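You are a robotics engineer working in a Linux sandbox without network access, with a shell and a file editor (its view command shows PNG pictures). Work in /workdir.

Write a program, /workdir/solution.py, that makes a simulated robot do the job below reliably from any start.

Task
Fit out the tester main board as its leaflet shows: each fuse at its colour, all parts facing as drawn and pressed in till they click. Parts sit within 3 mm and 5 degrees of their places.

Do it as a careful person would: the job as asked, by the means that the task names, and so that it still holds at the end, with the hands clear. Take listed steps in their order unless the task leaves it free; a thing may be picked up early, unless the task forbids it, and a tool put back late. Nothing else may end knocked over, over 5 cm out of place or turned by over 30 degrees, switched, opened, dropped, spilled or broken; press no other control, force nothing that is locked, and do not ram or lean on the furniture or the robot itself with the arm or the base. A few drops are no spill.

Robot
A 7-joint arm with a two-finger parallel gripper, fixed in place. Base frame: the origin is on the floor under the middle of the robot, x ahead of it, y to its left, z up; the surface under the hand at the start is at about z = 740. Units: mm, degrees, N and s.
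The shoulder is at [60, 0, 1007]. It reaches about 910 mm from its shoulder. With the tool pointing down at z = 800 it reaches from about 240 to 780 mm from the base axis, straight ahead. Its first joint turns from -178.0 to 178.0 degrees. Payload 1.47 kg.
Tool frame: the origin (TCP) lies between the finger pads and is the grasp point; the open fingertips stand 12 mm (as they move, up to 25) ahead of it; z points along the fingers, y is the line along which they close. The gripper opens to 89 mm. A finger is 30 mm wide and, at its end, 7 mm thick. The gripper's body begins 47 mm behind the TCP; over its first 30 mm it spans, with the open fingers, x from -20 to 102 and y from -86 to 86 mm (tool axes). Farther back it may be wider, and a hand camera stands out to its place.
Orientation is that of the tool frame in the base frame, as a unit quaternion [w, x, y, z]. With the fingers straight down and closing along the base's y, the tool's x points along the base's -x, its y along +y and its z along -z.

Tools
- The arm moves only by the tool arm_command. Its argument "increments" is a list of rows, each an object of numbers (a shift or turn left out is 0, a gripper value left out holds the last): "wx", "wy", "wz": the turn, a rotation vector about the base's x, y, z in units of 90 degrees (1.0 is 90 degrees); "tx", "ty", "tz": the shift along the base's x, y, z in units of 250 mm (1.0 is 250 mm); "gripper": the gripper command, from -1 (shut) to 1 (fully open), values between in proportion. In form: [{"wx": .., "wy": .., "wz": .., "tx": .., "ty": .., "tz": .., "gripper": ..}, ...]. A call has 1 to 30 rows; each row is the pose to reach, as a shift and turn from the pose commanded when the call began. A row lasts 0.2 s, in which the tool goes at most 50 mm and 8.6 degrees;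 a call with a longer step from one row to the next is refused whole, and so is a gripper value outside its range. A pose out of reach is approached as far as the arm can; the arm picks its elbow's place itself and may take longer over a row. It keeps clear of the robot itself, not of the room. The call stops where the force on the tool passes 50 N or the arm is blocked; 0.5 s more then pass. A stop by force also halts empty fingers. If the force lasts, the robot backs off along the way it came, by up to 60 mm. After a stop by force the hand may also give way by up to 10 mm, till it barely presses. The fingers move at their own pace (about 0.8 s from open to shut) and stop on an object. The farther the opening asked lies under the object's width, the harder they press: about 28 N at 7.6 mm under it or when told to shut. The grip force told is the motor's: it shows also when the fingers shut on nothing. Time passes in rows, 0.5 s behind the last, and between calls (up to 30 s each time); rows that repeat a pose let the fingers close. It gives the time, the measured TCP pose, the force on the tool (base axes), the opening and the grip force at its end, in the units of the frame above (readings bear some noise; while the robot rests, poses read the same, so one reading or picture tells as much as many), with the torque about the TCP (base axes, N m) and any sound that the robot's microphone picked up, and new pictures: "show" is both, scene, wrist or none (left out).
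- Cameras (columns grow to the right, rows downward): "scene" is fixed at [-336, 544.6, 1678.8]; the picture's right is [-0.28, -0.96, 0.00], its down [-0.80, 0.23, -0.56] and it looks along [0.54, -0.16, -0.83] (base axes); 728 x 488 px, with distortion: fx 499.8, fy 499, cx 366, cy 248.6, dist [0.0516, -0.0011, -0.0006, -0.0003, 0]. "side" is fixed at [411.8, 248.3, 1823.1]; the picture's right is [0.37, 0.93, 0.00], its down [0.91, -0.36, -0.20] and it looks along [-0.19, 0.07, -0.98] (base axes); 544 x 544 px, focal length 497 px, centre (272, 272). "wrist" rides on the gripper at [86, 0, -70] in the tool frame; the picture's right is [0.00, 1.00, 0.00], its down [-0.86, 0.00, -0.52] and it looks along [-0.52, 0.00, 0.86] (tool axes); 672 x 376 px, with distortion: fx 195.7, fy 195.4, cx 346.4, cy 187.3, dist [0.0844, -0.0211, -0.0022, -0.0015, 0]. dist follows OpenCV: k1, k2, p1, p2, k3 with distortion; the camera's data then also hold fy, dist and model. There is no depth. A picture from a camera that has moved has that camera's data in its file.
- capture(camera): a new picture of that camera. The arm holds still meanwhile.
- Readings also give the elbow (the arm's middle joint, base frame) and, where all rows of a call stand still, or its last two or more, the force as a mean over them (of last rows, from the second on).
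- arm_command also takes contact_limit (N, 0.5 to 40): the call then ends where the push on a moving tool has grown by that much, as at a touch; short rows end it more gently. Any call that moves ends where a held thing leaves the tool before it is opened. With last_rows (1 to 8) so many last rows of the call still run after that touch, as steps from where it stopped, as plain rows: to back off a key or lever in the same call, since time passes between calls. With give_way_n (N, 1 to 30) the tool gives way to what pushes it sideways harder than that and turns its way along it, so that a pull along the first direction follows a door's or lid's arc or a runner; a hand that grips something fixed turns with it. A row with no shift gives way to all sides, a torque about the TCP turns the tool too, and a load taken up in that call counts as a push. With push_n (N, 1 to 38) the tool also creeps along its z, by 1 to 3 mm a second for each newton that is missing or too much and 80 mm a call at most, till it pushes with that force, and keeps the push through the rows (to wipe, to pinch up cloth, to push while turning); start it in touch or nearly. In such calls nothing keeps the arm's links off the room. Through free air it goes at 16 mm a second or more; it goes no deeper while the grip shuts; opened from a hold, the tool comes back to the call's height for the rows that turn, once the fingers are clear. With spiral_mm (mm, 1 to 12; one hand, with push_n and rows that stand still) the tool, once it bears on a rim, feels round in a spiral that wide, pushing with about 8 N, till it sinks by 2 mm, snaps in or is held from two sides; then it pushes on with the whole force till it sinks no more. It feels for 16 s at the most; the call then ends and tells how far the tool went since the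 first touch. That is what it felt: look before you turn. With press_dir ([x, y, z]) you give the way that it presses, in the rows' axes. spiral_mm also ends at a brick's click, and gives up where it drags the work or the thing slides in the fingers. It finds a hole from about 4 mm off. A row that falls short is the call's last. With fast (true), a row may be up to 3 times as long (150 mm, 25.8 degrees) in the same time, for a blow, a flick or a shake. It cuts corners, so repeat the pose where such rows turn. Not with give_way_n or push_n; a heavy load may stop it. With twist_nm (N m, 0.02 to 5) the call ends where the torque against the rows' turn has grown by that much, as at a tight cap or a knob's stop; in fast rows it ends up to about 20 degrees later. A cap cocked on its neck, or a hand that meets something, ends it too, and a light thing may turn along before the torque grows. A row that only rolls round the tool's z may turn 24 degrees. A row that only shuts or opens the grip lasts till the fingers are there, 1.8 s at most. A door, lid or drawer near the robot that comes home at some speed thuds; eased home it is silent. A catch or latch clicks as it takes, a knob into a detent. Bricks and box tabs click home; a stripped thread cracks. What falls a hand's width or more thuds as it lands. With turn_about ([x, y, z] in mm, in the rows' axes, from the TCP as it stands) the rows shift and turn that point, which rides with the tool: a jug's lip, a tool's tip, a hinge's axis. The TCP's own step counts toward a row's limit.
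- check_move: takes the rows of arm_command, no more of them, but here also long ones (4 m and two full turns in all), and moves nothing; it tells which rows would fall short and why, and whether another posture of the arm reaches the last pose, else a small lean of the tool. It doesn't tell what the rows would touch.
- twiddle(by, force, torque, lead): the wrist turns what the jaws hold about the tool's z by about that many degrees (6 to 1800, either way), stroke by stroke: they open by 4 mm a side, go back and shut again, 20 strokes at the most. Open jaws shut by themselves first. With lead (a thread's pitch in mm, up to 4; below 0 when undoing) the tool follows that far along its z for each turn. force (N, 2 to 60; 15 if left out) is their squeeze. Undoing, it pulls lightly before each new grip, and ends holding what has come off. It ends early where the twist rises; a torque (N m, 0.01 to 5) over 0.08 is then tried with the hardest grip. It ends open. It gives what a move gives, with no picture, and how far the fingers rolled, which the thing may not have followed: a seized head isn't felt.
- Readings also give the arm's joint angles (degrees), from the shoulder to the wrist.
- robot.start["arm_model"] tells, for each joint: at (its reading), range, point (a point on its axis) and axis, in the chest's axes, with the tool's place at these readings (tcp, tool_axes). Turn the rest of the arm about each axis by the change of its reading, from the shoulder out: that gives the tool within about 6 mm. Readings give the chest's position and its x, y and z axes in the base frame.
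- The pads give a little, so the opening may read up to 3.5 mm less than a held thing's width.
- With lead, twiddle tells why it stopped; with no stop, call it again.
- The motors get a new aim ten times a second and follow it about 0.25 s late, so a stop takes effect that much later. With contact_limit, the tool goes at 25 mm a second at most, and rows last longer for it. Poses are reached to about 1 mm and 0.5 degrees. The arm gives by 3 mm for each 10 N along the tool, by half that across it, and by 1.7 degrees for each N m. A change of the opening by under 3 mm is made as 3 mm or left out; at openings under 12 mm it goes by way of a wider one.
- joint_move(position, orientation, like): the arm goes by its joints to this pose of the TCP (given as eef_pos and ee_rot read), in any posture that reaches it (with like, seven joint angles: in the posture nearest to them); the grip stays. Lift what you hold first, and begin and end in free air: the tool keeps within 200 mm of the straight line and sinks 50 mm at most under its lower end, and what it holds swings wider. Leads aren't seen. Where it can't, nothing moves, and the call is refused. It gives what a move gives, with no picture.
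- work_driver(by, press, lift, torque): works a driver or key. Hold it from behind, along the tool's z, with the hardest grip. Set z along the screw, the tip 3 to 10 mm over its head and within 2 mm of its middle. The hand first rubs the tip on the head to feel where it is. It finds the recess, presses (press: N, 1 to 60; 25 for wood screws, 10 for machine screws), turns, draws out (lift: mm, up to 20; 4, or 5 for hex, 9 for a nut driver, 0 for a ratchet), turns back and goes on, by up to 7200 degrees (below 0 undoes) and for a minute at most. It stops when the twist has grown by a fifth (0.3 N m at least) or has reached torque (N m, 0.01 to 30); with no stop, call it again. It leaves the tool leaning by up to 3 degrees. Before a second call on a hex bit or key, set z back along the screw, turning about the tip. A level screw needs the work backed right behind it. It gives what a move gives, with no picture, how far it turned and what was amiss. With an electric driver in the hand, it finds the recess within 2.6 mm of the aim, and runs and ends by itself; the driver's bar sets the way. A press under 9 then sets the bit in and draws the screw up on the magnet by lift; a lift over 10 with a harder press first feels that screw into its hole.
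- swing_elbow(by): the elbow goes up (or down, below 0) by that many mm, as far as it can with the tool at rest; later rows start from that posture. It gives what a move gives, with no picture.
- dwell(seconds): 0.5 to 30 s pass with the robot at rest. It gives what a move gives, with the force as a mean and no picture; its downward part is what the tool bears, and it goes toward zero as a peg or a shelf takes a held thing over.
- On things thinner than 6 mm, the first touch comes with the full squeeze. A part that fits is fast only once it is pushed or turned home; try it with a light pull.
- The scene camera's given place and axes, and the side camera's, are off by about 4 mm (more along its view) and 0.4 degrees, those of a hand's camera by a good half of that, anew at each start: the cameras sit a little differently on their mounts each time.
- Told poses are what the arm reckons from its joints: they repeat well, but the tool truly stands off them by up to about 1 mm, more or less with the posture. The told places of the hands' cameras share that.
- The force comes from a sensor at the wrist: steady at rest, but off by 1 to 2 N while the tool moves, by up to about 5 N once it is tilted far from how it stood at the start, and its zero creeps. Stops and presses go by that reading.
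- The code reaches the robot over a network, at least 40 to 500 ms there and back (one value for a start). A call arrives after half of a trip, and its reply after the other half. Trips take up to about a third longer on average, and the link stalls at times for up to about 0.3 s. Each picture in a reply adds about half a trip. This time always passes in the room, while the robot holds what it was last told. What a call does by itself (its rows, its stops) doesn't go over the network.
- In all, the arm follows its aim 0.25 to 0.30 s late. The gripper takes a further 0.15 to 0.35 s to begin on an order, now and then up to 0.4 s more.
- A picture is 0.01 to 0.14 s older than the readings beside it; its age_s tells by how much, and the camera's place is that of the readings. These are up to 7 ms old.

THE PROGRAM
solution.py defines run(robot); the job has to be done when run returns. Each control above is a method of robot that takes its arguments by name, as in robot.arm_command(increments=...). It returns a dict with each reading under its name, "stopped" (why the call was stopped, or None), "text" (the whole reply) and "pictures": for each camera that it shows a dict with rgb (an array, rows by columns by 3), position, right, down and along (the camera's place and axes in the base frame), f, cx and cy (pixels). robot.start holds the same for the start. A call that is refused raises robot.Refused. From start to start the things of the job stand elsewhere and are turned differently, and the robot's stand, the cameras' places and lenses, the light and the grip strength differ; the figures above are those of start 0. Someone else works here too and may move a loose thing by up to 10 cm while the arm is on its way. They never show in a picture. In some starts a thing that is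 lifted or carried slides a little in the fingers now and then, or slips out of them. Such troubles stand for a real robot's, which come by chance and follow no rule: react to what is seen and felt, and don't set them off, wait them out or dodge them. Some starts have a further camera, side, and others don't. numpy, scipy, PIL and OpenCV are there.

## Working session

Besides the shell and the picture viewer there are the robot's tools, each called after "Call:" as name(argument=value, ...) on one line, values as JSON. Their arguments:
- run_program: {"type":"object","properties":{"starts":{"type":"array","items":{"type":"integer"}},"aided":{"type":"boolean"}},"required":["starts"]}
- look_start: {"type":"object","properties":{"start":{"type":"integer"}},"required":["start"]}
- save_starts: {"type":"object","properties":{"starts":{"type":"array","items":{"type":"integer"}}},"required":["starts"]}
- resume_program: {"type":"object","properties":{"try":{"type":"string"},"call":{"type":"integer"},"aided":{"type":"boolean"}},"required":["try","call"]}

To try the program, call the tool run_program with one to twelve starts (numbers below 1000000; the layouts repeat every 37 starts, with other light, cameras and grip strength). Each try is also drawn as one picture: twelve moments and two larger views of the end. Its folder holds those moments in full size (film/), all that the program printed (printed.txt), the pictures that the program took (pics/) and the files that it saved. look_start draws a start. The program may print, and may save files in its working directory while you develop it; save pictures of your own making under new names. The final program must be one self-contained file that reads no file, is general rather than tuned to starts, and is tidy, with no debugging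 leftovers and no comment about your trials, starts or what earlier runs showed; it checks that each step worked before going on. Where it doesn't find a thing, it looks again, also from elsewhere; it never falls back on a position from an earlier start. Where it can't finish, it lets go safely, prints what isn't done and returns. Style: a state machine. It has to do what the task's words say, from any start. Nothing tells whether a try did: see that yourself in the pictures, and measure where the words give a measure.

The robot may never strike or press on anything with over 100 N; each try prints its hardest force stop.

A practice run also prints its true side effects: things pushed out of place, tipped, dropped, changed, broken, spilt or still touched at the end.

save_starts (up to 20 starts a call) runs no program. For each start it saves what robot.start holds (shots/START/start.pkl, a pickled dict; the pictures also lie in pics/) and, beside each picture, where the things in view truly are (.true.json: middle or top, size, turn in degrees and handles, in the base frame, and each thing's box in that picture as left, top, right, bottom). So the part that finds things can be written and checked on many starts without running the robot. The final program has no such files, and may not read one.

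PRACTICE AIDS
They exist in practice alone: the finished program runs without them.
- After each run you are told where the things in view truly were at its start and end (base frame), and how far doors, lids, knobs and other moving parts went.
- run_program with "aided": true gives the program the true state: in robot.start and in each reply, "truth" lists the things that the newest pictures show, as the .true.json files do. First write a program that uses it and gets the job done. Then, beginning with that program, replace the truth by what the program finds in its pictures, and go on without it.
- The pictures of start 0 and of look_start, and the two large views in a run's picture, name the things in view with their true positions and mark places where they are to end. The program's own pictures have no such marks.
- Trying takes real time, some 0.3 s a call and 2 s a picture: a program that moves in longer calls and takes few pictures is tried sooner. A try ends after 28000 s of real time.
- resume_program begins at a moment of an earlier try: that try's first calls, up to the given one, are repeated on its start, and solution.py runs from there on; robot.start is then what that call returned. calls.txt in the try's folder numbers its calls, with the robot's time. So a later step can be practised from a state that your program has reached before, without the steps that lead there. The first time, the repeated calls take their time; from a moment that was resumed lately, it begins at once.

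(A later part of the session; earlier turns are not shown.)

```bash
cd /workdir; cat > dev/lg.py <<'E'
import sys,glob,re
"""condensed log: drops the lines of steps that went as planned"""
for d in sys.argv[1:]:
  for f in sorted(glob.glob(f'/workdir/runs/{d}*/log.txt')):
    print('=====',f.split('/')[-2]); groups=[[]]
    for l in open(f):
        if 'PLAN' in l or l.startswith(('END','SURVEY')): groups.append([])
        groups[-1].append(l.rstrip())
    ok=0
    for g in groups:
        keep=[]
        for l in g[1:] if g and 'PLAN' in g[0] else g:
            s=l.split()
            if s[0]=='confirm' and s[2]=='True' and max(map(abs,eval(s[3])))<2.5: continue
            if s[0]=='inhand' and max(map(abs,eval(s[2])))<1.5 and float(s[4])+2.5*float(s[6])>2: continue
            if s[0]=='push' and s[1]=='True': continue
            if s[0]=='seat' and s[1]=='True': continue
            if s[0]=='swing' and s[1]=='True' and 'heard' not in l: continue
            keep.append(l.replace('np.float64','').replace('stopped in row','stop').replace(': the force on the tool chang',''))
        if keep:
            if ok: print(f'({ok} fine)'); ok=0
            print('\n'.join(x[:175] for x in ([g[0]] if 'PLAN' in g[0] else [])+keep))
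        else: ok+=bool(g)
E
python3 dev/lg.py 014 | head -120; grep -h push runs/014*/log.txt | cut -c1-120
```

```text
===== 014_start1
SURVEY 19 parts 17 cpu31 missing [] mount [-0.7,0.4,-2.1,-0.1,-0.2,-0.1]
(2 fine)
[121s] PLAN controller [-25,-105,-5] up[-0.0,-0.0,1.0] x h8 +14 -8>-8 s2.0 IN 111 cpu1 q 2.54 l 1842
  push False off [0.2,0.5] from [-0.1,0.1,8.7] to [0.4,0.5,6.7,-0.1,0.1,0.2] 3s [] ed b
  SPIRAL False off [0.2,0.5] from [0.4,0.5,6.7] to [1.2,-1.7,1.9,0.8,-0.5,-0.4] 17s ['ch: [-1.0, -2.3, -4.9]']
(1 fine)
[201s] PLAN terminal block [122,-137,-7] up[-0.0,1.0,-0.0] x h10 +14 53>-37 s-0.5 IN 60 cpu2 q 4.14 l 692
  TROUBLE there is no way to carry the terminal block [114,-120,77] w 31.10  [70,57,-27,66,-0,109,151]
  EXAMINE [122,-136,-6.8] [29, 30, 31] cpu0 dropped []
    [-1.1,-0.4,-0,-0,0,-0.5] terminal block [121,-137,-6.8] [0,1,0] q 4.48 l 723
  EXAMINE [60,-59,10] [32, 33, 34] cpu3 dropped []
    [0,-0,0,0,-0,-0.1] load module [55,-113,0] [-0,-0,1] q 2.37 l 897
[237s] PLAN terminal block [121,-137,-7] up[0.0,1.0,0.0] x h11 +14 52>-37 s-0.8 IN 60 cpu1
  swing False [48,74,6,23,-2,120,6] [57,61,-8,50,-4,113,78] []
  swing False [48,74,6,23,-2,120,6] [57,60,-8,50,-4,113,78] []
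(4 fine)
[375s] PLAN terminal block [110,-130,0] up[0.0,0.0,1.0] y h18 +14 0>0 s4.0 IN 4 cpu1
  inhand 46 [-0.2,0.5,-0.2,0,0,0] c 0.90 e 0.39 a 547 w 15.20 [1.7,1.6,1.7,1.5]
END 419.20 pictures 51 cpu 65.63 troubles 1
===== 014_start10
SURVEY 19 parts 17 cpu33 missing [] mount [-0.1,-3.2,1.1,-0.2,-0,0.3]
[49s] PLAN controller [-92,-134,-5] up[0.0,-0.0,1.0] x h10 +14 7>8 s2.4 IN 111 cpu7 q 3.12 l 2474
  push False off [0.4,0.2] from [-0.4,-0.3,9.7] to [0.7,0.7,7.2,-0,-0.1,0.1] 3s [] ed b
  SPIRAL True off [0.4,0.2] from [0.7,0.7,7.2] to [1.2,-2,0.8,1.6,-1.6,1] 8s ['ch: [-1.5, -2.3, -6.3]', 'heard: snap']  it sank and bears again, or is h
(3 fine)
[200s] PLAN relay [-88,96,4] up[-0.8,0.6,0.0] z h10 +14 18>-15 s-3.2 park[-13,-130]up[-1,0,0] cpu2 q 3.99 l 24
  EXAMINE [-88,96,3.7] [28, 29, 30] cpu2 dropped []
    [-0.7,-0,0.3,0,1,0.2] relay [-88,96,3.8] [-0.8,0.6,-0] q 3.81 l 224
(1 fine)
[234s] PLAN terminal block [339,-24,-7] up[-0.0,1.0,-0.0] z h13 +14 0>0 s-4.7 park[186,-125]up[0,1,0] cpu1 q 4.08 l 702
  ease left 5.64 [0.2,0.2,5.6] F [-0.6,-0.2,0.8] stop 5
(2 fine)
[293s] PLAN terminal block [267,177,-7] up[0.0,1.0,-0.0] z h10 +14 -15>-15 s-6.2 park[165,-123]up[0,1,0] cpu4 q 4.30 l 590
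  inhand 38 [-0.5,0.3,-0.5,0,0,0] c 0.57 e 0.34 a 702 w 28.10 [1.4,1.2,1.2]
  TROUBLE the terminal block does not show in the fingers [172,-125,79] w 28.10  [44,-12,-2,159,21,22,128]
  replan BACK
  EXAMINE [267,176,-6.8] [39, 40, 41] cpu0 dropped []
    [-0,1.5,-1.9,1.5,-0.4,-0.6] terminal block [267,178,-8.6] [0,1,0] q 3.38 l 577
  EXAMINE [165,-123,-6.7] [42, 43, 44] cpu2 dropped []
(2 fine)
[354s] PLAN terminal block [267,178,-9] up[0.0,1.0,0.0] z h9 +14 -16>-15 s-8.0 park[175,-123]up[0,1,0] cpu3
  confirm 45 False [0,0,0] q [-2.9,-2.9] a 770
  EXAMINE [267,178,-8.6] [46, 47, 48] cpu1 dropped [('terminal block', [269.0, 178.0, -5.0], (-2.8))]
    new terminal block [351,142,-6.8] [0,1,0] q 4.00 l 687
SURVEY 19 parts 17 cpu16 missing [] mount [-0.1,-3.2,1.1,-0.2,-0,0.3]
(2 fine)
END 513.90 pictures 76 cpu 110.02 troubles 1
===== 014_start13
SURVEY 19 parts 17 cpu27 missing [] mount [2.5,-1.5,5.8,-0.2,-0.1,0.1]
[72s] PLAN relay [-24,-4,21] up[-0.0,0.0,1.0] x h18 +14 0>0 s3.2 park[-345,-45]up[0,0,1] cpu2 q 3.41 l 42
  EXAMINE [-23.7,-4.4,21.1] [20, 21, 22] cpu2 dropped []
    [-0.1,-0.1,0.1,0,0,-0.8] relay [-23.8,-4.5,21.1] [-0,0,1] q 3.69 l 47
(3 fine)
[202s] PLAN controller [-62,-108,-1] up[1.0,-0.0,-0.2] y h8 +14 -14>-14 s-6.5 park[-59,-123]up[1,0,0] cpu2 q 3.15 l 511
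  EXAMINE [-60,-125,-0.9] [30, 31, 32] cpu1 dropped []
    [1.3,-0.2,0.9,0.2,-0.1,0.3] controller [-59,-125,0] [1,0,-0.2] q 2.89 l 535
[241s] PLAN controller [-59,-125,0] up[1.0,0.0,-0.2] y h8 +14 -21>-21 s-7.9 park[-59,-128]up[1,0,0] cpu2
  EXAMINE [-60,-130,-0.9] [34, 35, 36] cpu2 dropped []
    [-0.7,0.6,-0.1,-0.2,0.2,0.4] controller [-61,-129,-0.9] [1,-0,-0.2] q 2.71 l 872
[283s] PLAN controller [-61,-129,-1] up[1.0,-0.0,-0.2] y h5 +14 -31>68 s-4.4 park[-60,-130]up[0,0,1] cpu1
  inhand 38 [-0.8,-0.6,-0.8,-0,-0,0] c -0.16 e 0.64 a 1017 w 36.00 [1.5,0.4,0.8,1.2]
[319s] PLAN controller [-60,-130,-5] up[0.0,0.0,1.0] x h13 +14 0>0 s1.7 IN 111 cpu1
  push False off [-0.4,0.8] from [-0.6,0.8,9.3] to [-0.2,2.1,6.4,0.1,-0,-0.3] 4s [] ed b
  SPIRAL True off [-0.4,0.8] from [-0.2,2.1,6.4] to [1.6,-1.6,-0.4,0.1,0,0.6] 6s ['ch: [-3.9, -1.9, -7.1]', 'heard: snap']  it sank and bears again, or is h
(5 fine)
END 574.20 pictures 55 cpu 67.62 troubles 0
===== 014_start2
(1 fine)
SURVEY 19 parts 17 cpu31 missing [] mount [0.4,-0.3,-1.5,-0.2,-0.2,-0]
(2 fine)
[131s] PLAN controller [-244,171,-5] up[0.0,-0.0,1.0] SKEW x h7 +8 -30>-30 s-11.5 park[220,-125]up[0,0,1] cpu2 q 3.04 l 1390
  !! stop 1: the held thing left the tool; the commanded pose is now the measured one [] [-259,148,15.1] w 0.00 F [0.1,1.5,-0.1] [81,56,-4,70,-35,47,-90]
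  TROUBLE the fingers missed the controller [-259,148,15.1] w 0.00 stop 1: the held thing left the tool; the commanded pose is now the measured one [81,56,-4,70,-35,47,-90]
  EXAMINE [-259,148,0] [25, 26, 27] cpu2 dropped [('controller', [-239.0, 177.0, -5.0], (0.2))]
    new controller [-235,186,-4.5] [-0,0,1] q 2.25 l 1802
[170s] PLAN controller [-235,186,-5] up[-0.0,0.0,1.0] x h6 +4 -30>-30 s-3.7 IN 111 cpu0 q 2.25 l 1802
  push False off [0.3,-0.2] from [-0,-1.1,8.5] to [1.8,-0.4,-1.7,0,-0.2,-0.3] 5s []
  push False off [0.3,-0.2] from [-0.4,23.7,11.9] to [-0.4,23.8,11.8,-24,23.3,-87] 4s [] ed b
  EXAMINE [111,9.7,11.1] [30, 31, 32] cpu2 dropped []
    [3.1,-0.2,1.1,3.5,1.4,-3] controller [114,9.4,12.1] [-0,0.1,1] q 3.10 l 972
[232s] PLAN controller [114,9,12] up[-0.0,0.1,1.0] x h13 +14 4>0 s4.2 IN 111 cpu1
  confirm 33 True [-1.4,0.1,2.8] q [3.3,3.4] a 1124
  EXAMINE [-355,-65,-3.2] [34, 35, 36] cpu0 dropped []
    [2,1.2,-1.4,3.1,-2.3,1.1] controller [-353,-64,-4.5] [0,-0,1] q 2.82 l 1961
[266s] PLAN controller [-353,-64,-5] up[0.0,-0.0,1.0] x h13 +14 0>0 s4.0 IN 111 cpu1
  push False off [0,0.6] from [-0.4,-0,8.7] to [0.8,1.4,7.5,0.6,0.1,-0.2] 3s [] ed b
  SPIRAL False off [0,0.6] from [0.8,1.4,7.5] to [1.7,-2,2,0.3,-0.1,-1.1] 17s ['ch: [-1.3, -2.9, -5.5]']
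(6 fine)
END 534.90 pictures 55 cpu 66.15 troubles 1
  push False off [0.2,0.5] from [-0.1,0.1,8.7] to [0.4,0.5,6.7,-0.1,0.1,0.2] 3s [] : the force on the tool changed b
  push True off [0.2,0.5] from [-0.1,-3.8,5.5] to [0.5,-3.5,1.7,5.9,-5.8,-90] 4s [] 
  push True off [0,0] from [-0.3,0.3,10.4] to [-0.3,0.8,1.3,0.4,0.2,0] 4s ['heard: snap'] : the force on the tool change
  push True off [0.2,0.1] from [0.3,-0.3,10.2] to [-0.4,0.2,1.2,-0.1,0.2,0.2] 5s [] 
  push True off [-0.1,-0.3] from [-0.2,0.8,10.9] to [-0.1,0.9,1.9,-0.3,-0.2,0] 4s ['heard: snap'] : the force on the too
  push True off [0.2,-0] from [-0.3,0.5,10.7] to [-0.2,0.9,1.3,0.3,0,0.1] 5s [] 
  push False off [0.4,0.2] from [-0.4,-0.3,9.7] to [0.7,0.7,7.2,-0,-0.1,0.1] 3s [] : the force on the tool changed b
  push True off [-0,0.3] from [0.4,-0.3,10.1] to [0.1,1,0.6,-0.2,0.2,-0.2] 5s [] 
  push True off [0,0.4] from [-0.1,-0.2,10.2] to [-0.2,0.1,0.6,-0.2,0.1,0.1] 4s ['heard: snap'] : the force on the tool 
  push True off [-0.3,0.7] from [-0.9,-0.2,9.5] to [-0.1,0.2,0.5,-0.2,0,0.1] 5s [] 
  push True off [-0,0.4] from [0.1,0.1,11.1] to [-0.3,0.5,0.9,-0.2,-0,0.3] 4s ['heard: snap'] : the force on the tool ch
  push False off [-0.4,0.8] from [-0.6,0.8,9.3] to [-0.2,2.1,6.4,0.1,-0,-0.3] 4s [] : the force on the tool changed b
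  push True off [-0.1,0.4] from [0.4,-0.1,10.4] to [0.4,1.4,1.4,-0.4,-0.1,0.2] 5s ['heard: snap'] : the force on the too
  push True off [0.1,0.2] from [0.3,-0.1,10.4] to [0.1,1.3,1,-0.6,0.4,0.4] 4s ['heard: snap'] : the force on the tool ch
  push True off [-0,0.2] from [-0.2,0.2,11.2] to [0.1,1.5,1.3,-0.6,-0.1,0.1] 4s ['heard: snap'] : the force on the tool 
  push True off [0.1,0.4] from [0.5,-0.7,10.4] to [0.6,1.1,0.8,-0.5,-0,-0.1] 4s ['heard: snap'] : the force on the tool 
  push False off [0.3,-0.2] from [-0,-1.1,8.5] to [1.8,-0.4,-1.7,0,-0.2,-0.3] 5s [] 
  push False off [0.3,-0.2] from [-0.4,23.7,11.9] to [-0.4,23.8,11.8,-24,23.3,-87] 4s [] : the force on the tool changed
  push False off [0,0.6] from [-0.4,-0,8.7] to [0.8,1.4,7.5,0.6,0.1,-0.2] 3s [] : the force on the tool changed b
  push True off [0,0.6] from [-0.2,-2.9,9.3] to [-0,-2.9,6.3,0.2,-0.2,-90] 5s [] 
  push True off [0.1,0.7] from [0.3,-0.3,10.4] to [0.2,1,0.6,-0.4,-0.1,-0.1] 5s [] 
  push True off [0.2,0.3] from [-0,0.3,11] to [-0.5,0.7,0.7,-0.4,-0.1,0.1] 5s ['heard: snap'] : the force on the tool ch
  push True off [0.3,0.2] from [0.5,0.4,9.8] to [-0.3,0.9,0.6,-0.4,0.1,0.2] 5s ['heard: snap'] : the force on the tool c
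  push True off [0.1,0.4] from [-0,0.1,10.9] to [-0.4,1.2,0.4,0.1,-0.1,0.1] 5s [] 
```

```bash
cd /workdir && ls && wc -l src/*.py dev/*.py
```

```text
dev
pics
runs
shots
solution.py
src
start0
    78 src/10_math.py
    42 src/15_paint.py
    26 src/16_paint.py
    94 src/20_shape.py
   105 src/22_models.py
    46 src/24_relief.py
   224 src/30_view.py
   117 src/32_bench.py
   251 src/34_parts.py
   275 src/40_arm.py
   238 src/50_plan.py
   345 src/60_job.py
     6 dev/build.py
    23 dev/cal.py
    25 dev/collect.py
    79 dev/core0.py
    23 dev/crops.py
    13 dev/dbg.py
     8 dev/dbg2.py
    38 dev/det.py
    23 dev/dimfit.py
     5 dev/ed.py
    25 dev/ev.py
    41 dev/fitboard.py
    44 dev/fitparts.py
    14 dev/foam.py
    25 dev/geo.py
    17 dev/grip.py
    21 dev/grip2.py
    65 dev/hook.py
    12 dev/inh.py
     7 dev/items.py
    54 dev/kin.py
    15 dev/leaf.py
    41 dev/learn.py
    23 dev/lg.py
    39 dev/loc0.py
     8 dev/logsheet.py
    22 dev/mkitems.py
    81 dev/mot.py
    24 dev/orth.py
    41 dev/ph2.py
    31 dev/phys.py
    22 dev/pl.py
    33 dev/rp.py
    22 dev/self.py
  1841 dev/sol.py
    11 dev/st.py
     8 dev/sur.py
    16 dev/sur2.py
    22 dev/t1.py
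    17 dev/t2.py
    11 dev/t3.py
    33 dev/t4.py
    18 dev/t5.py
    18 dev/t6.py
    30 dev/tex.py
    13 dev/tex2.py
    18 dev/tru.py
  4867 total
```

```bash
cd /workdir && cat src/60_job.py
```

```text
# ---------------------------------------------------------------- the job

BOARD_HEIGHT = 754
TABLE_VIEWS = [((side * x, y, 205), 20 * (-1) ** (x // 120), 25)
               for side, y in ((1, -120), (-1, 30)) for x in range(-360, 361, 120)]
BOARD_VIEWS = [((-60, 0, 165), 90, 0), ((-60, -130, 200), 0, 45), ((60, -130, 200), 0, 45),
               ((60, 0, 165), -90, 0), ((0, 40, 170), 0, 0)]


def viewpoint(eye, yaw, lean):
    """The tool's pose that has the camera at `eye`; at yaw 0 that is on the leaflet's side of the hand."""
    R = about(Z, yaw) @ about(X, lean) @ about(Z, -90) @ np.diag([-1, 1, -1])
    return pose(R, eye - R @ LENS[:3, 3])


def close_viewpoints(point):
    """Poses of the tool from which the camera sees a point from near by."""
    tools = np.array([viewpoint(point, yaw, lean) for yaw in range(0, 360, 30) for lean in (-10, 15, 40)])
    rays = 140 * unit(np.array([(side, -0.15, 1) for side in (-0.45, 0.45)])) @ LENS[:3, :3].T
    return np.concatenate([tools @ pose(p=-ray) for ray in rays])


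def on_board(part):
    return abs(part.middle[0]) < 150 and -92 < part.middle[1] < 120


def beside(part, others):
    return any(other is not part and norm(other.middle - part.middle) < 75 for other in others)


class Job:
    """The state machine: each state is a method that gives the next state."""
    MOST_TROUBLES, MOST_SURVEYS, MOST_MOVES = 40, 8, 8

    def __init__(self, robot):
        self.robot, self.arm, self.scene = robot, Arm(robot), Scene()
        self.steps, self.suspects = list(STEPS), []
        self.plan = self.way_back = None
        self.troubles = self.setbacks = self.surveys = self.tries = self.checks = 0
        self.surveyed = self.holding = False

    def run(self):
        state = self.find_board
        while state:
            try:
                state = state()
            except (Trouble, self.robot.Refused) as trouble:
                print(f"{state.__name__}: {trouble}")
                self.troubles, self.setbacks = self.troubles + 1, self.setbacks + 1
                state = self.recover if self.troubles < self.MOST_TROUBLES + 3 else None
        undone = [f"{len(seats)} {kind.name}" for kind in KINDS if (seats := self.scene.free_seats(kind))]
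        print("Not fitted: " + ", ".join(undone) if undone else "All parts are fitted.")

    # ------------------------------------------------------------ looking

    def relief(self):
        return self.arm.relief(self.scene.bodies(*[self.plan.part] if self.holding else []))

    def tour(self, stations, shift=(0, 0, 0)):
        """Views from some stations, or from as near to each as the arm gets."""
        views, relief, changes = [], self.relief(), grid(range(-60, 240, 30), (0, -50, 50, -100, 100))
        self.arm.rise(relief)
        self.arm.grip(89)
        for eye, yaw, lean in stations:
            inward = unit((self.arm.model.shoulder - eye) * (1, 1, 0))
            tools = [viewpoint(np.add(eye, shift) + pull * inward, yaw + spin, lean) for pull, spin in changes]
            if self.arm.aim(tools, relief, abs(changes) @ (1 / 25, 1 / 100 if lean == 25 else 1 / 15)):
                views.append(self.arm.look())
        return views

    def circle(self, point, count=3):
        """Close views of a point from different sides."""
        views, relief, tools = [], self.relief(), close_viewpoints(point)
        self.arm.rise(relief)
        self.arm.grip(89)
        while len(views) < count and len(tools) and self.arm.aim(tools, relief):
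            views.append(self.arm.look())
            tools = tools[unit((tools @ LENS)[:, :3, 3] - point) @ unit(views[-1].eye - point) < 0.8]
        return views

    def find_board(self):
        """Finds the board roughly in the first pictures, else in more that the hand takes all round."""
        views = [View.of(picture, np.eye(4)) for picture in self.robot.start["pictures"].values()]
        start, axis = self.arm.tool, self.arm.model.shoulder * (1, 1, 0)
        for angle in (0, 30, -30, 60, -60, 90, -90):
            if angle:
                goal = pose(about(Z, angle), axis) @ pose(p=-axis) @ start
                self.arm.swing_to(goal, np.add(self.robot.start["joint angles"], angle * np.eye(7)[0]))
                views.append(self.arm.look())
            board = spot_board(views, BOARD_HEIGHT)
            if board is not None:
                self.arm.use_bench(board)
                return self.survey
        print("The board was not found.")

    def settle_frames(self, views):
        """Fixes the colour balance, the camera's seat and the bench frame from the first views."""
        gain = GREY / np.median(np.concatenate([table_colours(view) for view in views]), 0)
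        for view in views:
            balance(view, gain)
        board, mount, agreement = calibrate(views, slide_to_fit(views, BOARD, np.eye(4), 10))
        self.arm.use_bench(self.arm.bench @ board)
        if agreement < 0.6:
            raise Trouble("the board does not show clearly")
        self.arm.gain, self.arm.mount = gain, mount
        for view in views:
            view.camera = inv(board) @ view.camera @ mount

    def survey(self):
        """Looks over the whole bench, each time from other places, and lists the loose things anew."""
        self.surveys += 1
        if self.surveys > self.MOST_SURVEYS:
            return self.finish
        shift = about(Z, 137 * self.surveys) @ (35, 0, -15) * (self.surveys > 1)
        views = self.tour(TABLE_VIEWS + BOARD_VIEWS, shift)
        if self.arm.gain is None:
            self.settle_frames(views)
        self.scene.start_over(views)
        self.surveyed, self.setbacks, self.suspects = True, 0, []
        return self.choose

    def examine(self):
        """Looks closely at a place where things may not be as they were thought to be."""
        point = self.suspects.pop()
        self.scene.revise(self.circle(point), point)
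        return self.choose

    # ------------------------------------------------------------ deciding

    def next_plan(self, due):
        """The first good plan for the parts on the board and those that are due, else the best one."""
        loose = [part for part in self.scene.loose() if part.moves < self.MOST_MOVES]
        seats = {part: self.scene.open_seats(part) for part in due}
        planners = [Planner(self.arm, self.scene, part, True) for part in loose if on_board(part)]
        planners += [Planner(self.arm, self.scene, part) for part in loose if seats.get(part) and not on_board(part)]
        best = None
        for planner in planners:
            best = best_plan([best, planner.find_picks().plan(seats.get(planner.part, []))])
            if best and best.score > -1.5:
                return best
        if not best or best.score < -6:
            neighbours = [part for part in loose if part.moves < 2 and beside(part, [each.part for each in planners])]
            best = best_plan([best] + [planner.fetching() for planner in planners] + [
                Planner(self.arm, self.scene, part, True).find_picks().shifting(8) for part in neighbours])
        return best

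    def choose(self):
        """Picks the next thing to do, going by the leaflet's steps."""
        if self.troubles >= self.MOST_TROUBLES:
            return self.finish
        if self.suspects:
            return self.examine
        lost = any(self.scene.missing(kind) > 0 for step in self.steps for kind in step)
        if lost and not self.surveyed or self.setbacks >= 3:
            return self.survey
        while self.steps and not any(map(self.scene.free_seats, self.steps[0])):
            self.steps.pop(0)
        if not self.steps:
            return self.check
        self.plan = self.next_plan([part for part in self.scene.loose() if part.kind in self.steps[0]])
        if not self.plan:
            self.tries += 1
            if self.tries < 3:
                return self.survey
            self.steps, self.tries = self.steps[1:], 0
        elif self.plan.part.doubtful:
            self.suspects.append(self.plan.part.middle)
            self.plan.part.examined = True
        else:
            return self.approach
        return self.choose

    # ------------------------------------------------------------ handling a part

    def approach(self):
        """Goes over the part and makes sure that it still lies there."""
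        arm, part, grasp, relief = self.arm, self.plan.part, self.plan.grasp, self.relief()
        part.failed_grasps.append(part.pose @ grasp["pose"])
        arm.rise(relief)
        arm.grip(grasp["opening"])
        if not arm.travel(arm.over(backed(part.pose @ grasp["pose"]), relief), self.plan.pick_posture, relief):
            self.setbacks += 0.5
            return self.choose
        before = part.pose
        if not self.scene.confirm(part, arm.look()):
            self.suspects.append(part.middle)
            part.failed_grasps.pop()
            self.setbacks += 0.5
            return self.choose
        if norm((part.pose - before)[:3, 3]) > 2.5 or angle_between(part.pose, before) > 6:
            part.failed_grasps.pop()
            return self.choose
        return self.pick

    def pick(self):
        arm, part, grasp = self.arm, self.plan.part, self.plan.grasp
        tool = part.pose @ grasp["pose"]
        if arm.ease_to(tool, 4) > 2.5:
            raise Trouble(f"the fingers met something on their way to the {part.kind.name}")
        arm.grip(0)
        if arm.width < 4:
            raise Trouble(f"the fingers missed the {part.kind.name}")
        grasp["pose"] = inv(part.pose) @ arm.tool
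        self.way_back = Plan(part, grasp, part.pose, None, (arm.joints, arm.joints))
        self.holding, self.surveyed, self.tries, part.moves = True, False, 0, part.moves + 1
        arm.load = apply(inv(grasp["pose"]), part.shape.skin(4.5)[0])
        if arm.line(backed(arm.tool), 12):
            raise Trouble(f"the {part.kind.name} did not come up")
        if abs(arm.width - grasp["width"] + 0.3) < 2 or np.isnan(grasp["width"]):
            return self.carry
        grasp["width"] = np.nan
        self.plan = Planner(arm, self.scene, part).holding(self.plan).shifting() or self.way_back
        return self.carry

    def carry(self):
        plan, relief = self.plan, self.relief()
        if not self.arm.travel(self.arm.over(backed(plan.goal @ plan.grasp["pose"]), relief), plan.place_posture, relief):
            raise Trouble(f"there is no way to carry the {plan.part.kind.name}")
        return self.set_down if np.isnan(plan.grasp["width"]) or plan is self.way_back else self.align

    def align(self):
        """Sees how the part sits in the fingers and, over a seat, just where the board is."""
        arm, plan, part = self.arm, self.plan, self.plan.part
        view, tool = arm.look(fingers_hidden=False), arm.tool
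        bodies = self.scene.bodies(part) + [(finger_shape(round(arm.width)), tool)]
        expected = tool @ inv(plan.grasp["pose"])
        fit = fit_in_hand(part.kind, view, bodies, expected, tool)
        if fit.quality < 0.7 * part.kind.believable:
            raise Trouble(f"the {part.kind.name} does not show in the fingers")
        grasp = inv(fit.pose) @ tool
        slid = norm((grasp - plan.grasp["pose"])[:3, 3]) > 3 or angle_between(grasp, plan.grasp["pose"]) > 7
        plan.grasp["pose"], arm.load = grasp, apply(inv(grasp), part.shape.skin(4.5)[0])
        if slid:
            self.tries += 1
            planner = Planner(arm, self.scene, part, True).holding(plan)
            self.plan = self.tries < 4 and planner.plan([] if plan.seat is None else [plan.seat]) or self.way_back
            return self.carry
        if plan.seat is None:
            return self.set_down
        patch = view.patch(plan.seat[:3, 3], 100, 1.2).against(bodies + [(part.shape, fit.pose)])
        self.offset = align_edges(BOARD, [patch], np.eye(4), FREE[:2], (2, 2))[0]
        return self.insert

    def insert(self):
        arm, plan, part = self.arm, self.plan, self.plan.part
        home = self.offset @ plan.goal @ plan.grasp["pose"]
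        pins = -part.shape.bounds[0, 2]
        if arm.ease_to(lifted(home, pins + 3), 4, Z) > 4:
            raise Trouble(f"something is in the way of the {part.kind.name}")
        arm.line(lifted(home, pins + 2))
        clicked = arm.push_down(home, 24)
        if not clicked and (arm.tool - home)[2, 3] > pins - 3:
            clicked = arm.feel_in()
        if clicked or (arm.tool - home)[2, 3] < pins - 3:
            self.release()
            if not clicked:
                return self.press
            part.seat, self.setbacks = plan.seat, 0
            return self.choose
        self.tries += 1
        if self.tries > 2:
            raise Trouble(f"the {part.kind.name} does not go in")
        if arm.line(lifted(arm.tool, 30), 12):
            raise Trouble(f"the {part.kind.name} did not come up")
        return self.align

    def press(self):
        """Presses a part home with the shut fingers."""
        arm, part, seat, relief = self.arm, self.plan.part, self.plan.seat, self.relief()
        arm.grip(0)
        top = seat[:3, 3] + (part.shape.bounds[1, 2] + finger_tip(0)) * Z
        arm.aim(np.array([pose(about(Z, yaw) @ np.diag([-1, 1, -1]), top) for yaw in (0, 180)]), relief)
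        goal = pose(arm.tool[:3, :3], top)
        arm.ease_to(lifted(goal, 4), 4)
        if arm.push_down(goal, 34) or arm.at(goal, 1.5):
            part.seat = seat
        else:
            self.suspects.append(part.middle)
        arm.line(lifted(arm.tool, 30), 12)
        return self.choose

    def set_down(self):
        plan = self.plan
        left = self.arm.ease_to(lifted(plan.goal @ plan.grasp["pose"], -4), 3)
        if left > 12 and plan is not self.way_back:
            raise Trouble(f"something is in the way of the {plan.part.kind.name}")
        self.release()
        if np.isnan(plan.grasp["width"]) or plan is self.way_back:
            self.suspects.append(plan.part.middle)
        return self.choose

    def release(self):
        """Lets go of the part at the plan's goal and draws the hand away."""
        arm, plan = self.arm, self.plan
        arm.grip(max(plan.grasp["span"], arm.width) + Planner.RELEASE)
        self.holding, self.tries, arm.load = False, 0, arm.load[:0]
        self.scene.put(plan.part, plan.goal)
        if arm.line(backed(arm.tool), 8) or arm.rise(self.relief()):
            raise Trouble("stopped while drawing the hand away")

    def recover(self):
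        """Takes a held part back to where it lay; otherwise draws the hand away, to look at the place."""
        arm, place = self.arm, self.arm.tool[:3, 3] * (1, 1, 0)
        if self.holding and arm.width > 4:
            self.suspects.append(self.plan.goal[:3, 3])
            if self.plan is not self.way_back:
                self.plan = self.way_back
                return self.carry
            arm.ease_to(lifted(arm.tool, TABLE - arm.tool[2, 3]), 3)
        if self.holding:
            self.scene.parts.remove(self.plan.part)
        self.holding, arm.load = False, arm.load[:0]
        if arm.width > 4:
            arm.grip(arm.width + 6)
        arm.line(backed(arm.tool), 8)
        if not self.surveys or self.arm.gain is None:
            return self.survey
        self.suspects.append(place)
        return self.choose

    # ------------------------------------------------------------ ending

    def check(self):
        """Looks the board over; parts that do not show in their seats count as loose again."""
        self.checks += 1
        views = self.tour(BOARD_VIEWS)
        wrong = [part for part in self.scene.parts if part.seat is not None and not self.scene.in_seat(part, views)]
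        for part in wrong:
            print(f"A {part.kind.name} does not sit right.")
            part.seat = None
            self.suspects.append(part.middle)
        self.steps = list(STEPS)
        return self.choose if wrong and self.checks < 3 else self.finish

    def finish(self):
        """Takes the open hand well clear of the board."""
        self.arm.rise(self.relief())
        self.arm.grip(89)
        self.arm.line(lifted(self.arm.tool, max(0, 150 - self.arm.tool[2, 3])))


def run(robot):
    Job(robot).run()
```

```bash
cd /workdir && cat src/40_arm.py
```

```text
# ---------------------------------------------------------------- the arm

class Kinematics:
    """Forward and inverse kinematics for many postures at once, in any one frame."""
    MAST = (-100, 168, 0)
    LOWEST = (-180, -55, -180, -180, -180, -35, -180)

    def __init__(self, start, base):
        model = start["arm_model"]
        chest = base @ pose(np.array(start["chest axes"]).T, start["chest position"])
        self.zero, self.limits = np.array(model["at"]), np.array(model["range"])
        self.points = apply(chest, np.array(model["point"]))
        self.axes = unit(np.array(model["axis"]) @ chest[:3, :3].T)
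        self.tool = chest @ pose(np.array(model["tool_axes"]).T, model["tcp"])
        self.chest, self.shoulder, self.mast = chest, self.points[0], apply(chest, np.array([self.MAST]))[0]
        self.limits[:, 0] = np.maximum(self.limits[:, 0], self.LOWEST)

    def forward(self, q):
        """Tool poses, and a point on each joint's axis and its direction."""
        R = turn((q - self.zero)[..., None] * self.axes)
        links = pose(R, self.points - (R @ self.points[:, :, None])[..., 0])
        for i in range(1, 7):
            links[:, i] = links[:, i - 1] @ links[:, i]
        points = apply(links, self.points[:, None])[:, :, 0]
        return links[:, 6] @ self.tool, points, (links[..., :3, :3] @ self.axes[:, :, None])[..., 0]

    def strain(self, q):
        """How awkward postures are, and the slope of that."""
        weight = np.array([0, 0, 1 / 60, 0, 1 / 110, 0, 1 / 250]) ** 2
        over = (q - np.clip(q, self.limits[:, 0] + 25, self.limits[:, 1] - 25)) / 15
        return (weight * q * q + over ** 2).sum(1), 2 * weight * q + over / 7.5

    def clear(self, joints, relief):
        """Whether the links, given by the points on the joints' axes, are clear of the stand's mast and the bench."""
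        share = np.linspace(0, 1, 8)[:, None]
        links = np.concatenate([(1 - share) * joints[:, [a]] + share * joints[:, [b]] for a, b in ((1, 3), (3, 5), (5, 6))], 1)
        ball = 55 * unit(grid((-1, 0, 1), (-1, 0, 1), (-1, -0.01)))
        return ((norm((links - self.mast)[..., :2], axis=2) > 85).all(1)
                & (relief.gap(pose(p=links[:, [13, 14, 15, 23]]), ball, Relief.WIDE) > 5).all(1))

    def solve(self, goal, q, steps=30, relax=True):
        """Postures that reach the goals, starting from q, and whether each does."""
        for left in range(steps, -1, -1):
            tool, points, axes = self.forward(q)
            spin = rotvec(goal[..., :3, :3] @ tool[:, :3, :3].swapaxes(1, 2))
            error = np.c_[(goal[..., :3, 3] - tool[:, :3, 3]) / 300, np.radians(spin)]
            if left == 0:
                return q, norm(error, axis=1) < 2e-3
            Jt = np.concatenate([np.cross(axes, tool[:, None, :3, 3] - points) / 300, axes], 2)
            J = Jt.swapaxes(1, 2)
            ease = np.clip(-150 * self.strain(q)[1], -10, 10) * (relax and left > 6)
            ease = np.radians(ease)[..., None]
            step = ease + Jt @ np.linalg.solve(J @ Jt + 1e-3 * np.eye(6), error[..., None] - J @ ease)
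            step = np.degrees(step[..., 0])
            step /= np.maximum(1, abs(step).max(1, keepdims=True) / 25)
            q = np.clip(q + step, self.limits[:, 0] + 5, self.limits[:, 1] - 5)

    def postures(self, goals):
        """Several postures for each goal, and their strain (infinite where one fails)."""
        seeds = np.array([[swing, 0, -swing, 90, twist, 60, roll] for roll in (-110, 0, 110)
                          for swing, twist in ((0, 0), (-25, 50), (25, -50))], float)
        wrist = (goals[:, :3, 3] - 200 * goals[:, :3, 2] - self.shoulder) @ self.chest[:3, :3]
        q = np.tile(seeds, (len(goals), 1, 1))
        q[..., 0] += np.degrees(np.arctan2(wrist[:, 1], wrist[:, 0]))[:, None]
        q, ok = self.solve(np.repeat(goals, len(seeds), 0), q.reshape(-1, 7))
        strain = np.where(ok, self.strain(q)[0], np.inf)
        return q.reshape(len(goals), -1, 7), strain.reshape(len(goals), -1)


@lru_cache(None)
def finger_points(width, opening):
    """Points on the space that the fingers' ends sweep as they shut from an opening to a width."""
    tip, inner, outer = finger_tip(width), width / 2 + 0.8, opening / 2
    pieces = (((-15.5, 15.5), (inner, outer + 7), (tip - 30, tip)),
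              ((-10, 10), (outer + 7, outer + 15), (tip - 30, tip - 9)))
    shape = Shape(*[box("black", x, side * np.array(y), z) for x, y, z in pieces for side in (-1, 1)])
    return np.concatenate([shape.wire(5)[0], shape.corners.reshape(-1, 3)])


@lru_cache(None)
def body_points(opening):
    """Points on the rest of the hand."""
    links = finger_shape(opening)
    points = np.concatenate([PALM.skin(22)[0], PALM.wire(22)[0], PALM.corners.reshape(-1, 3),
                             links.corners.reshape(-1, 3), links.wire(20)[0]])
    points = points[points[:, 2] < -12]
    return points[np.unique(np.round(points / 9), axis=0, return_index=True)[1]]


def way_out(tools):
    """The steepest way up that open fingers can take without brushing what stands between them."""
    return unit(Z - tools[..., 2, 1, None] * tools[..., :3, 1])


def backed(tools, distance=25):
    return pose(p=distance * way_out(tools)) @ tools


class Trouble(Exception):
    """A step did not go as planned."""


class Arm:
    """The robot, commanded in the bench frame."""
    CRUISE = 48

    def __init__(self, robot):
        self.robot, self.reply = robot, robot.start
        self.mount, self.gain, self.bias, self.load = np.eye(4), None, np.zeros(3), np.zeros((0, 3))
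        self.refused = np.zeros((0, 7))
        self.use_bench(np.eye(4))

    def use_bench(self, bench):
        self.bench, self.model = bench, Kinematics(self.robot.start, inv(bench))
        column = Shape(box("white", span(0, 170), span(0, 170), (-300, 70)))
        self.column = column, pose(self.model.chest[:3, :3], self.model.shoulder)

    def relief(self, bodies):
        """All that the arm has to keep clear of, given the bodies on the bench."""
        return Relief(bodies + [(SURROUNDINGS, np.eye(4)), self.column])

    @property
    def tool(self):
        rotation = Rotation.from_quat(np.roll(self.reply["ee_rot"], -1))
        return inv(self.bench) @ pose(rotation.as_matrix(), self.reply["eef_pos"] + self.bias)

    @property
    def joints(self):
        return np.array(self.reply["joint angles"])

    @property
    def width(self):
        return self.reply["grip_width"]

    @property
    def outline(self):
        """Points on the hand and on what it holds."""
        opening = round(self.width)
        return np.concatenate([finger_points(opening, opening), body_points(opening), self.load])

    def look(self, fingers_hidden=True):
        """A new view from the hand's camera, whose place also corrects the told place of the tool."""
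        view = View.of(self.robot.capture(camera="wrist")["pictures"]["wrist"], inv(self.bench))
        self.bias = self.bias + self.bench[:3, :3] @ (view.camera @ inv(LENS) - self.tool)[:3, 3]
        view.camera = view.camera @ self.mount
        view.hide_hand(self.width if fingers_hidden else None, inv(LENS @ self.mount))
        if self.gain is not None:
            balance(view, self.gain)
        return view

    def command(self, rows, **options):
        self.reply = self.robot.arm_command(increments=rows, **options)
        return self.reply["stopped"]

    def grip(self, opening):
        self.command([{"gripper": float(np.clip(opening / 44.4 - 1, -1, 1))}])

    def line(self, goal, step=35, **options):
        """Moves straight; gives the reason if the robot stopped on the way."""
        shift = self.bench[:3, :3] @ (goal - self.tool)[:3, 3]
        spin = self.bench[:3, :3] @ rotvec(goal[:3, :3] @ self.tool[:3, :3].T)
        count = int(min(max(norm(shift) / step, norm(spin) / 8), 29)) + 1
        rows = np.outer(np.arange(1, count + 1) / count, np.r_[shift / 250, spin / 90]).tolist()
        return self.command([dict(zip(("tx", "ty", "tz", "wx", "wy", "wz"), row)) for row in rows], **options)

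    def ease_to(self, goal, force, way=None):
        """Comes down on a pose, along the fingers' way out unless told another, till it touches with a force.

        Gives the distance that is left.
        """
        entry = backed(goal) if way is None else pose(p=12 * way) @ goal
        if entry[2, 3] > self.tool[2, 3] - 3 or not self.line(entry, contact_limit=force + 2):
            self.line(goal, 6, contact_limit=force)
        return norm((goal - self.tool)[:3, 3])

    def clicked(self):
        heard = [line for line in self.reply["text"].splitlines() if line.startswith("heard")]
        return any("snap" in line or "click" in line for line in heard)

    def push_down(self, home, force):
        """Pushes straight down to a pose until it takes a force, then eases off; tells whether it clicked."""
        goal = lifted(home, -1.5 - force / 3)
        stopped, clicked = self.line(goal, 1.2, contact_limit=force), self.clicked()
        if not stopped:
            self.line(lifted(self.tool, (self.tool - goal)[2, 3]))
        return clicked

    def feel_in(self):
        """Feels round for the slots under what is held and pushes it in; tells whether it clicked."""
        self.command([{"tz": 0.0}] * 4, push_n=20, spiral_mm=2.5, press_dir=[0, 0, -1])
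        return self.clicked()

    def at(self, goal, tolerance=2.5):
        return norm((goal - self.tool)[:3, 3]) < tolerance and angle_between(goal, self.tool) < tolerance

    def over(self, T, relief, outline=None):
        """The lowest pose straight over T that is well clear of everything."""
        outline = self.outline if outline is None else outline
        lowest = apply(T, outline)[:, 2].min()
        return lifted(T, max(0, self.CRUISE - lowest, 12 - relief.gap(T, outline, Relief.WIDE)))

    def rise(self, relief):
        goal = self.over(self.tool, relief)
        if not self.at(goal, 4):
            return self.line(goal, 20)

    def postures(self, goals, relief):
        """Several postures for each goal, and their strain (infinite where one fails or collides)."""
        q, strain = self.model.postures(goals)
        clear = self.model.clear(self.model.forward(q.reshape(-1, 7))[1], relief).reshape(strain.shape)
        clear &= (abs(q[:, :, None] - self.refused).max(3) > 15).all(2)
        return q, np.where(clear, strain, np.inf)

    def routes(self, goal, posture):
        """Lists of postures to pass through on the way to a goal, the most direct first."""
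        yield posture[None]
        for rise, shares in itertools.product((0, 25, 55, 90, 140, 200), ([0.5], [0, 1], [0.33, 0.67], [0, 0.5, 1])):
            shares = np.array(shares)[:, None]
            q = self.joints + shares * (posture - self.joints)
            places = self.tool[:3, 3] + shares * (goal - self.tool)[:3, 3] + rise * Z
            q, reached = self.model.solve(pose(self.model.forward(q)[0][:, :3, :3], places), q, 10, False)
            if reached.all():
                yield np.concatenate([q, posture[None]])

    def safe(self, route, relief, over_table):
        """Whether a route stays in free air and, if asked, keeps the tool over the table."""
        stops = np.concatenate([self.joints[None], route])
        q = np.concatenate([np.linspace(a, b, int(abs(b - a).max() / 2.5) + 3)[1:] for a, b in zip(stops, stops[1:])])
        tools, joints, _ = self.model.forward(q)
        places, ends = tools[:, :2, 3], tools[[0, -1], :2, 3]
        low, high = np.minimum(ends.min(0) - 12, (-370, -140)), np.maximum(ends.max(0) + 12, (360, 170))
        if over_table and ((places < low) | (places > high)).any():
            return False
        lowest = apply(tools, self.outline)[..., 2].min()
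        return (lowest > self.CRUISE - 14 and relief.gap(tools, self.outline, Relief.WIDE).min() > 4
                and self.model.clear(joints[len(joints) // 8:], relief).all())

    def travel(self, goal, posture, relief):
        """Goes through free air to a pose, in the posture nearest to a given one; tells whether there was a way."""
        if self.rise(relief):
            raise Trouble("stopped while lifting")
        (nearest,), (reached,) = self.model.solve(goal, posture[None], 12, False)
        routes = (route for over_table in (True, False)[len(self.load) == 0:] for route in self.routes(goal, nearest)
                  if self.safe(route, relief, over_table))
        for route in itertools.islice(routes, 3 * int(reached)):
            if all(map(self.swing_to, [*self.model.forward(route)[0][:-1], goal], route)):
                return True
        self.refused = np.vstack([self.refused[-15:], posture])
        return False

    def swing_to(self, goal, posture):
        """Moves by the joints, unless the robot refuses."""
        goal = self.bench @ goal
        try:
            self.reply = self.robot.joint_move(
                position=(goal[:3, 3] - self.bias).tolist(), like=posture.tolist(),
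                orientation=np.roll(Rotation.from_matrix(goal[:3, :3]).as_quat(), 1).tolist())
        except self.robot.Refused:
            return False
        if self.reply["stopped"]:
            raise Trouble("stopped on the way")
        return True

    def aim(self, tools, relief, costs=0):
        """Goes to the handiest of some poses, or as low over it as is safe; tells whether it could."""
        tools = np.array([self.over(T, relief) for T in tools])
        q, strain = self.postures(tools, relief)
        cost = np.where(strain < 4, strain, np.inf) + (abs(q - self.joints).max(2) / 110) ** 2 + np.reshape(costs, (-1, 1))
        for _ in range(3):
            best = np.unravel_index(cost.argmin(), cost.shape)
            if cost[best] < np.inf and self.travel(tools[best[0]], q[best], relief):
                return True
            cost[abs(q - q[best]).max(2) < 25] = np.inf
        return False
```

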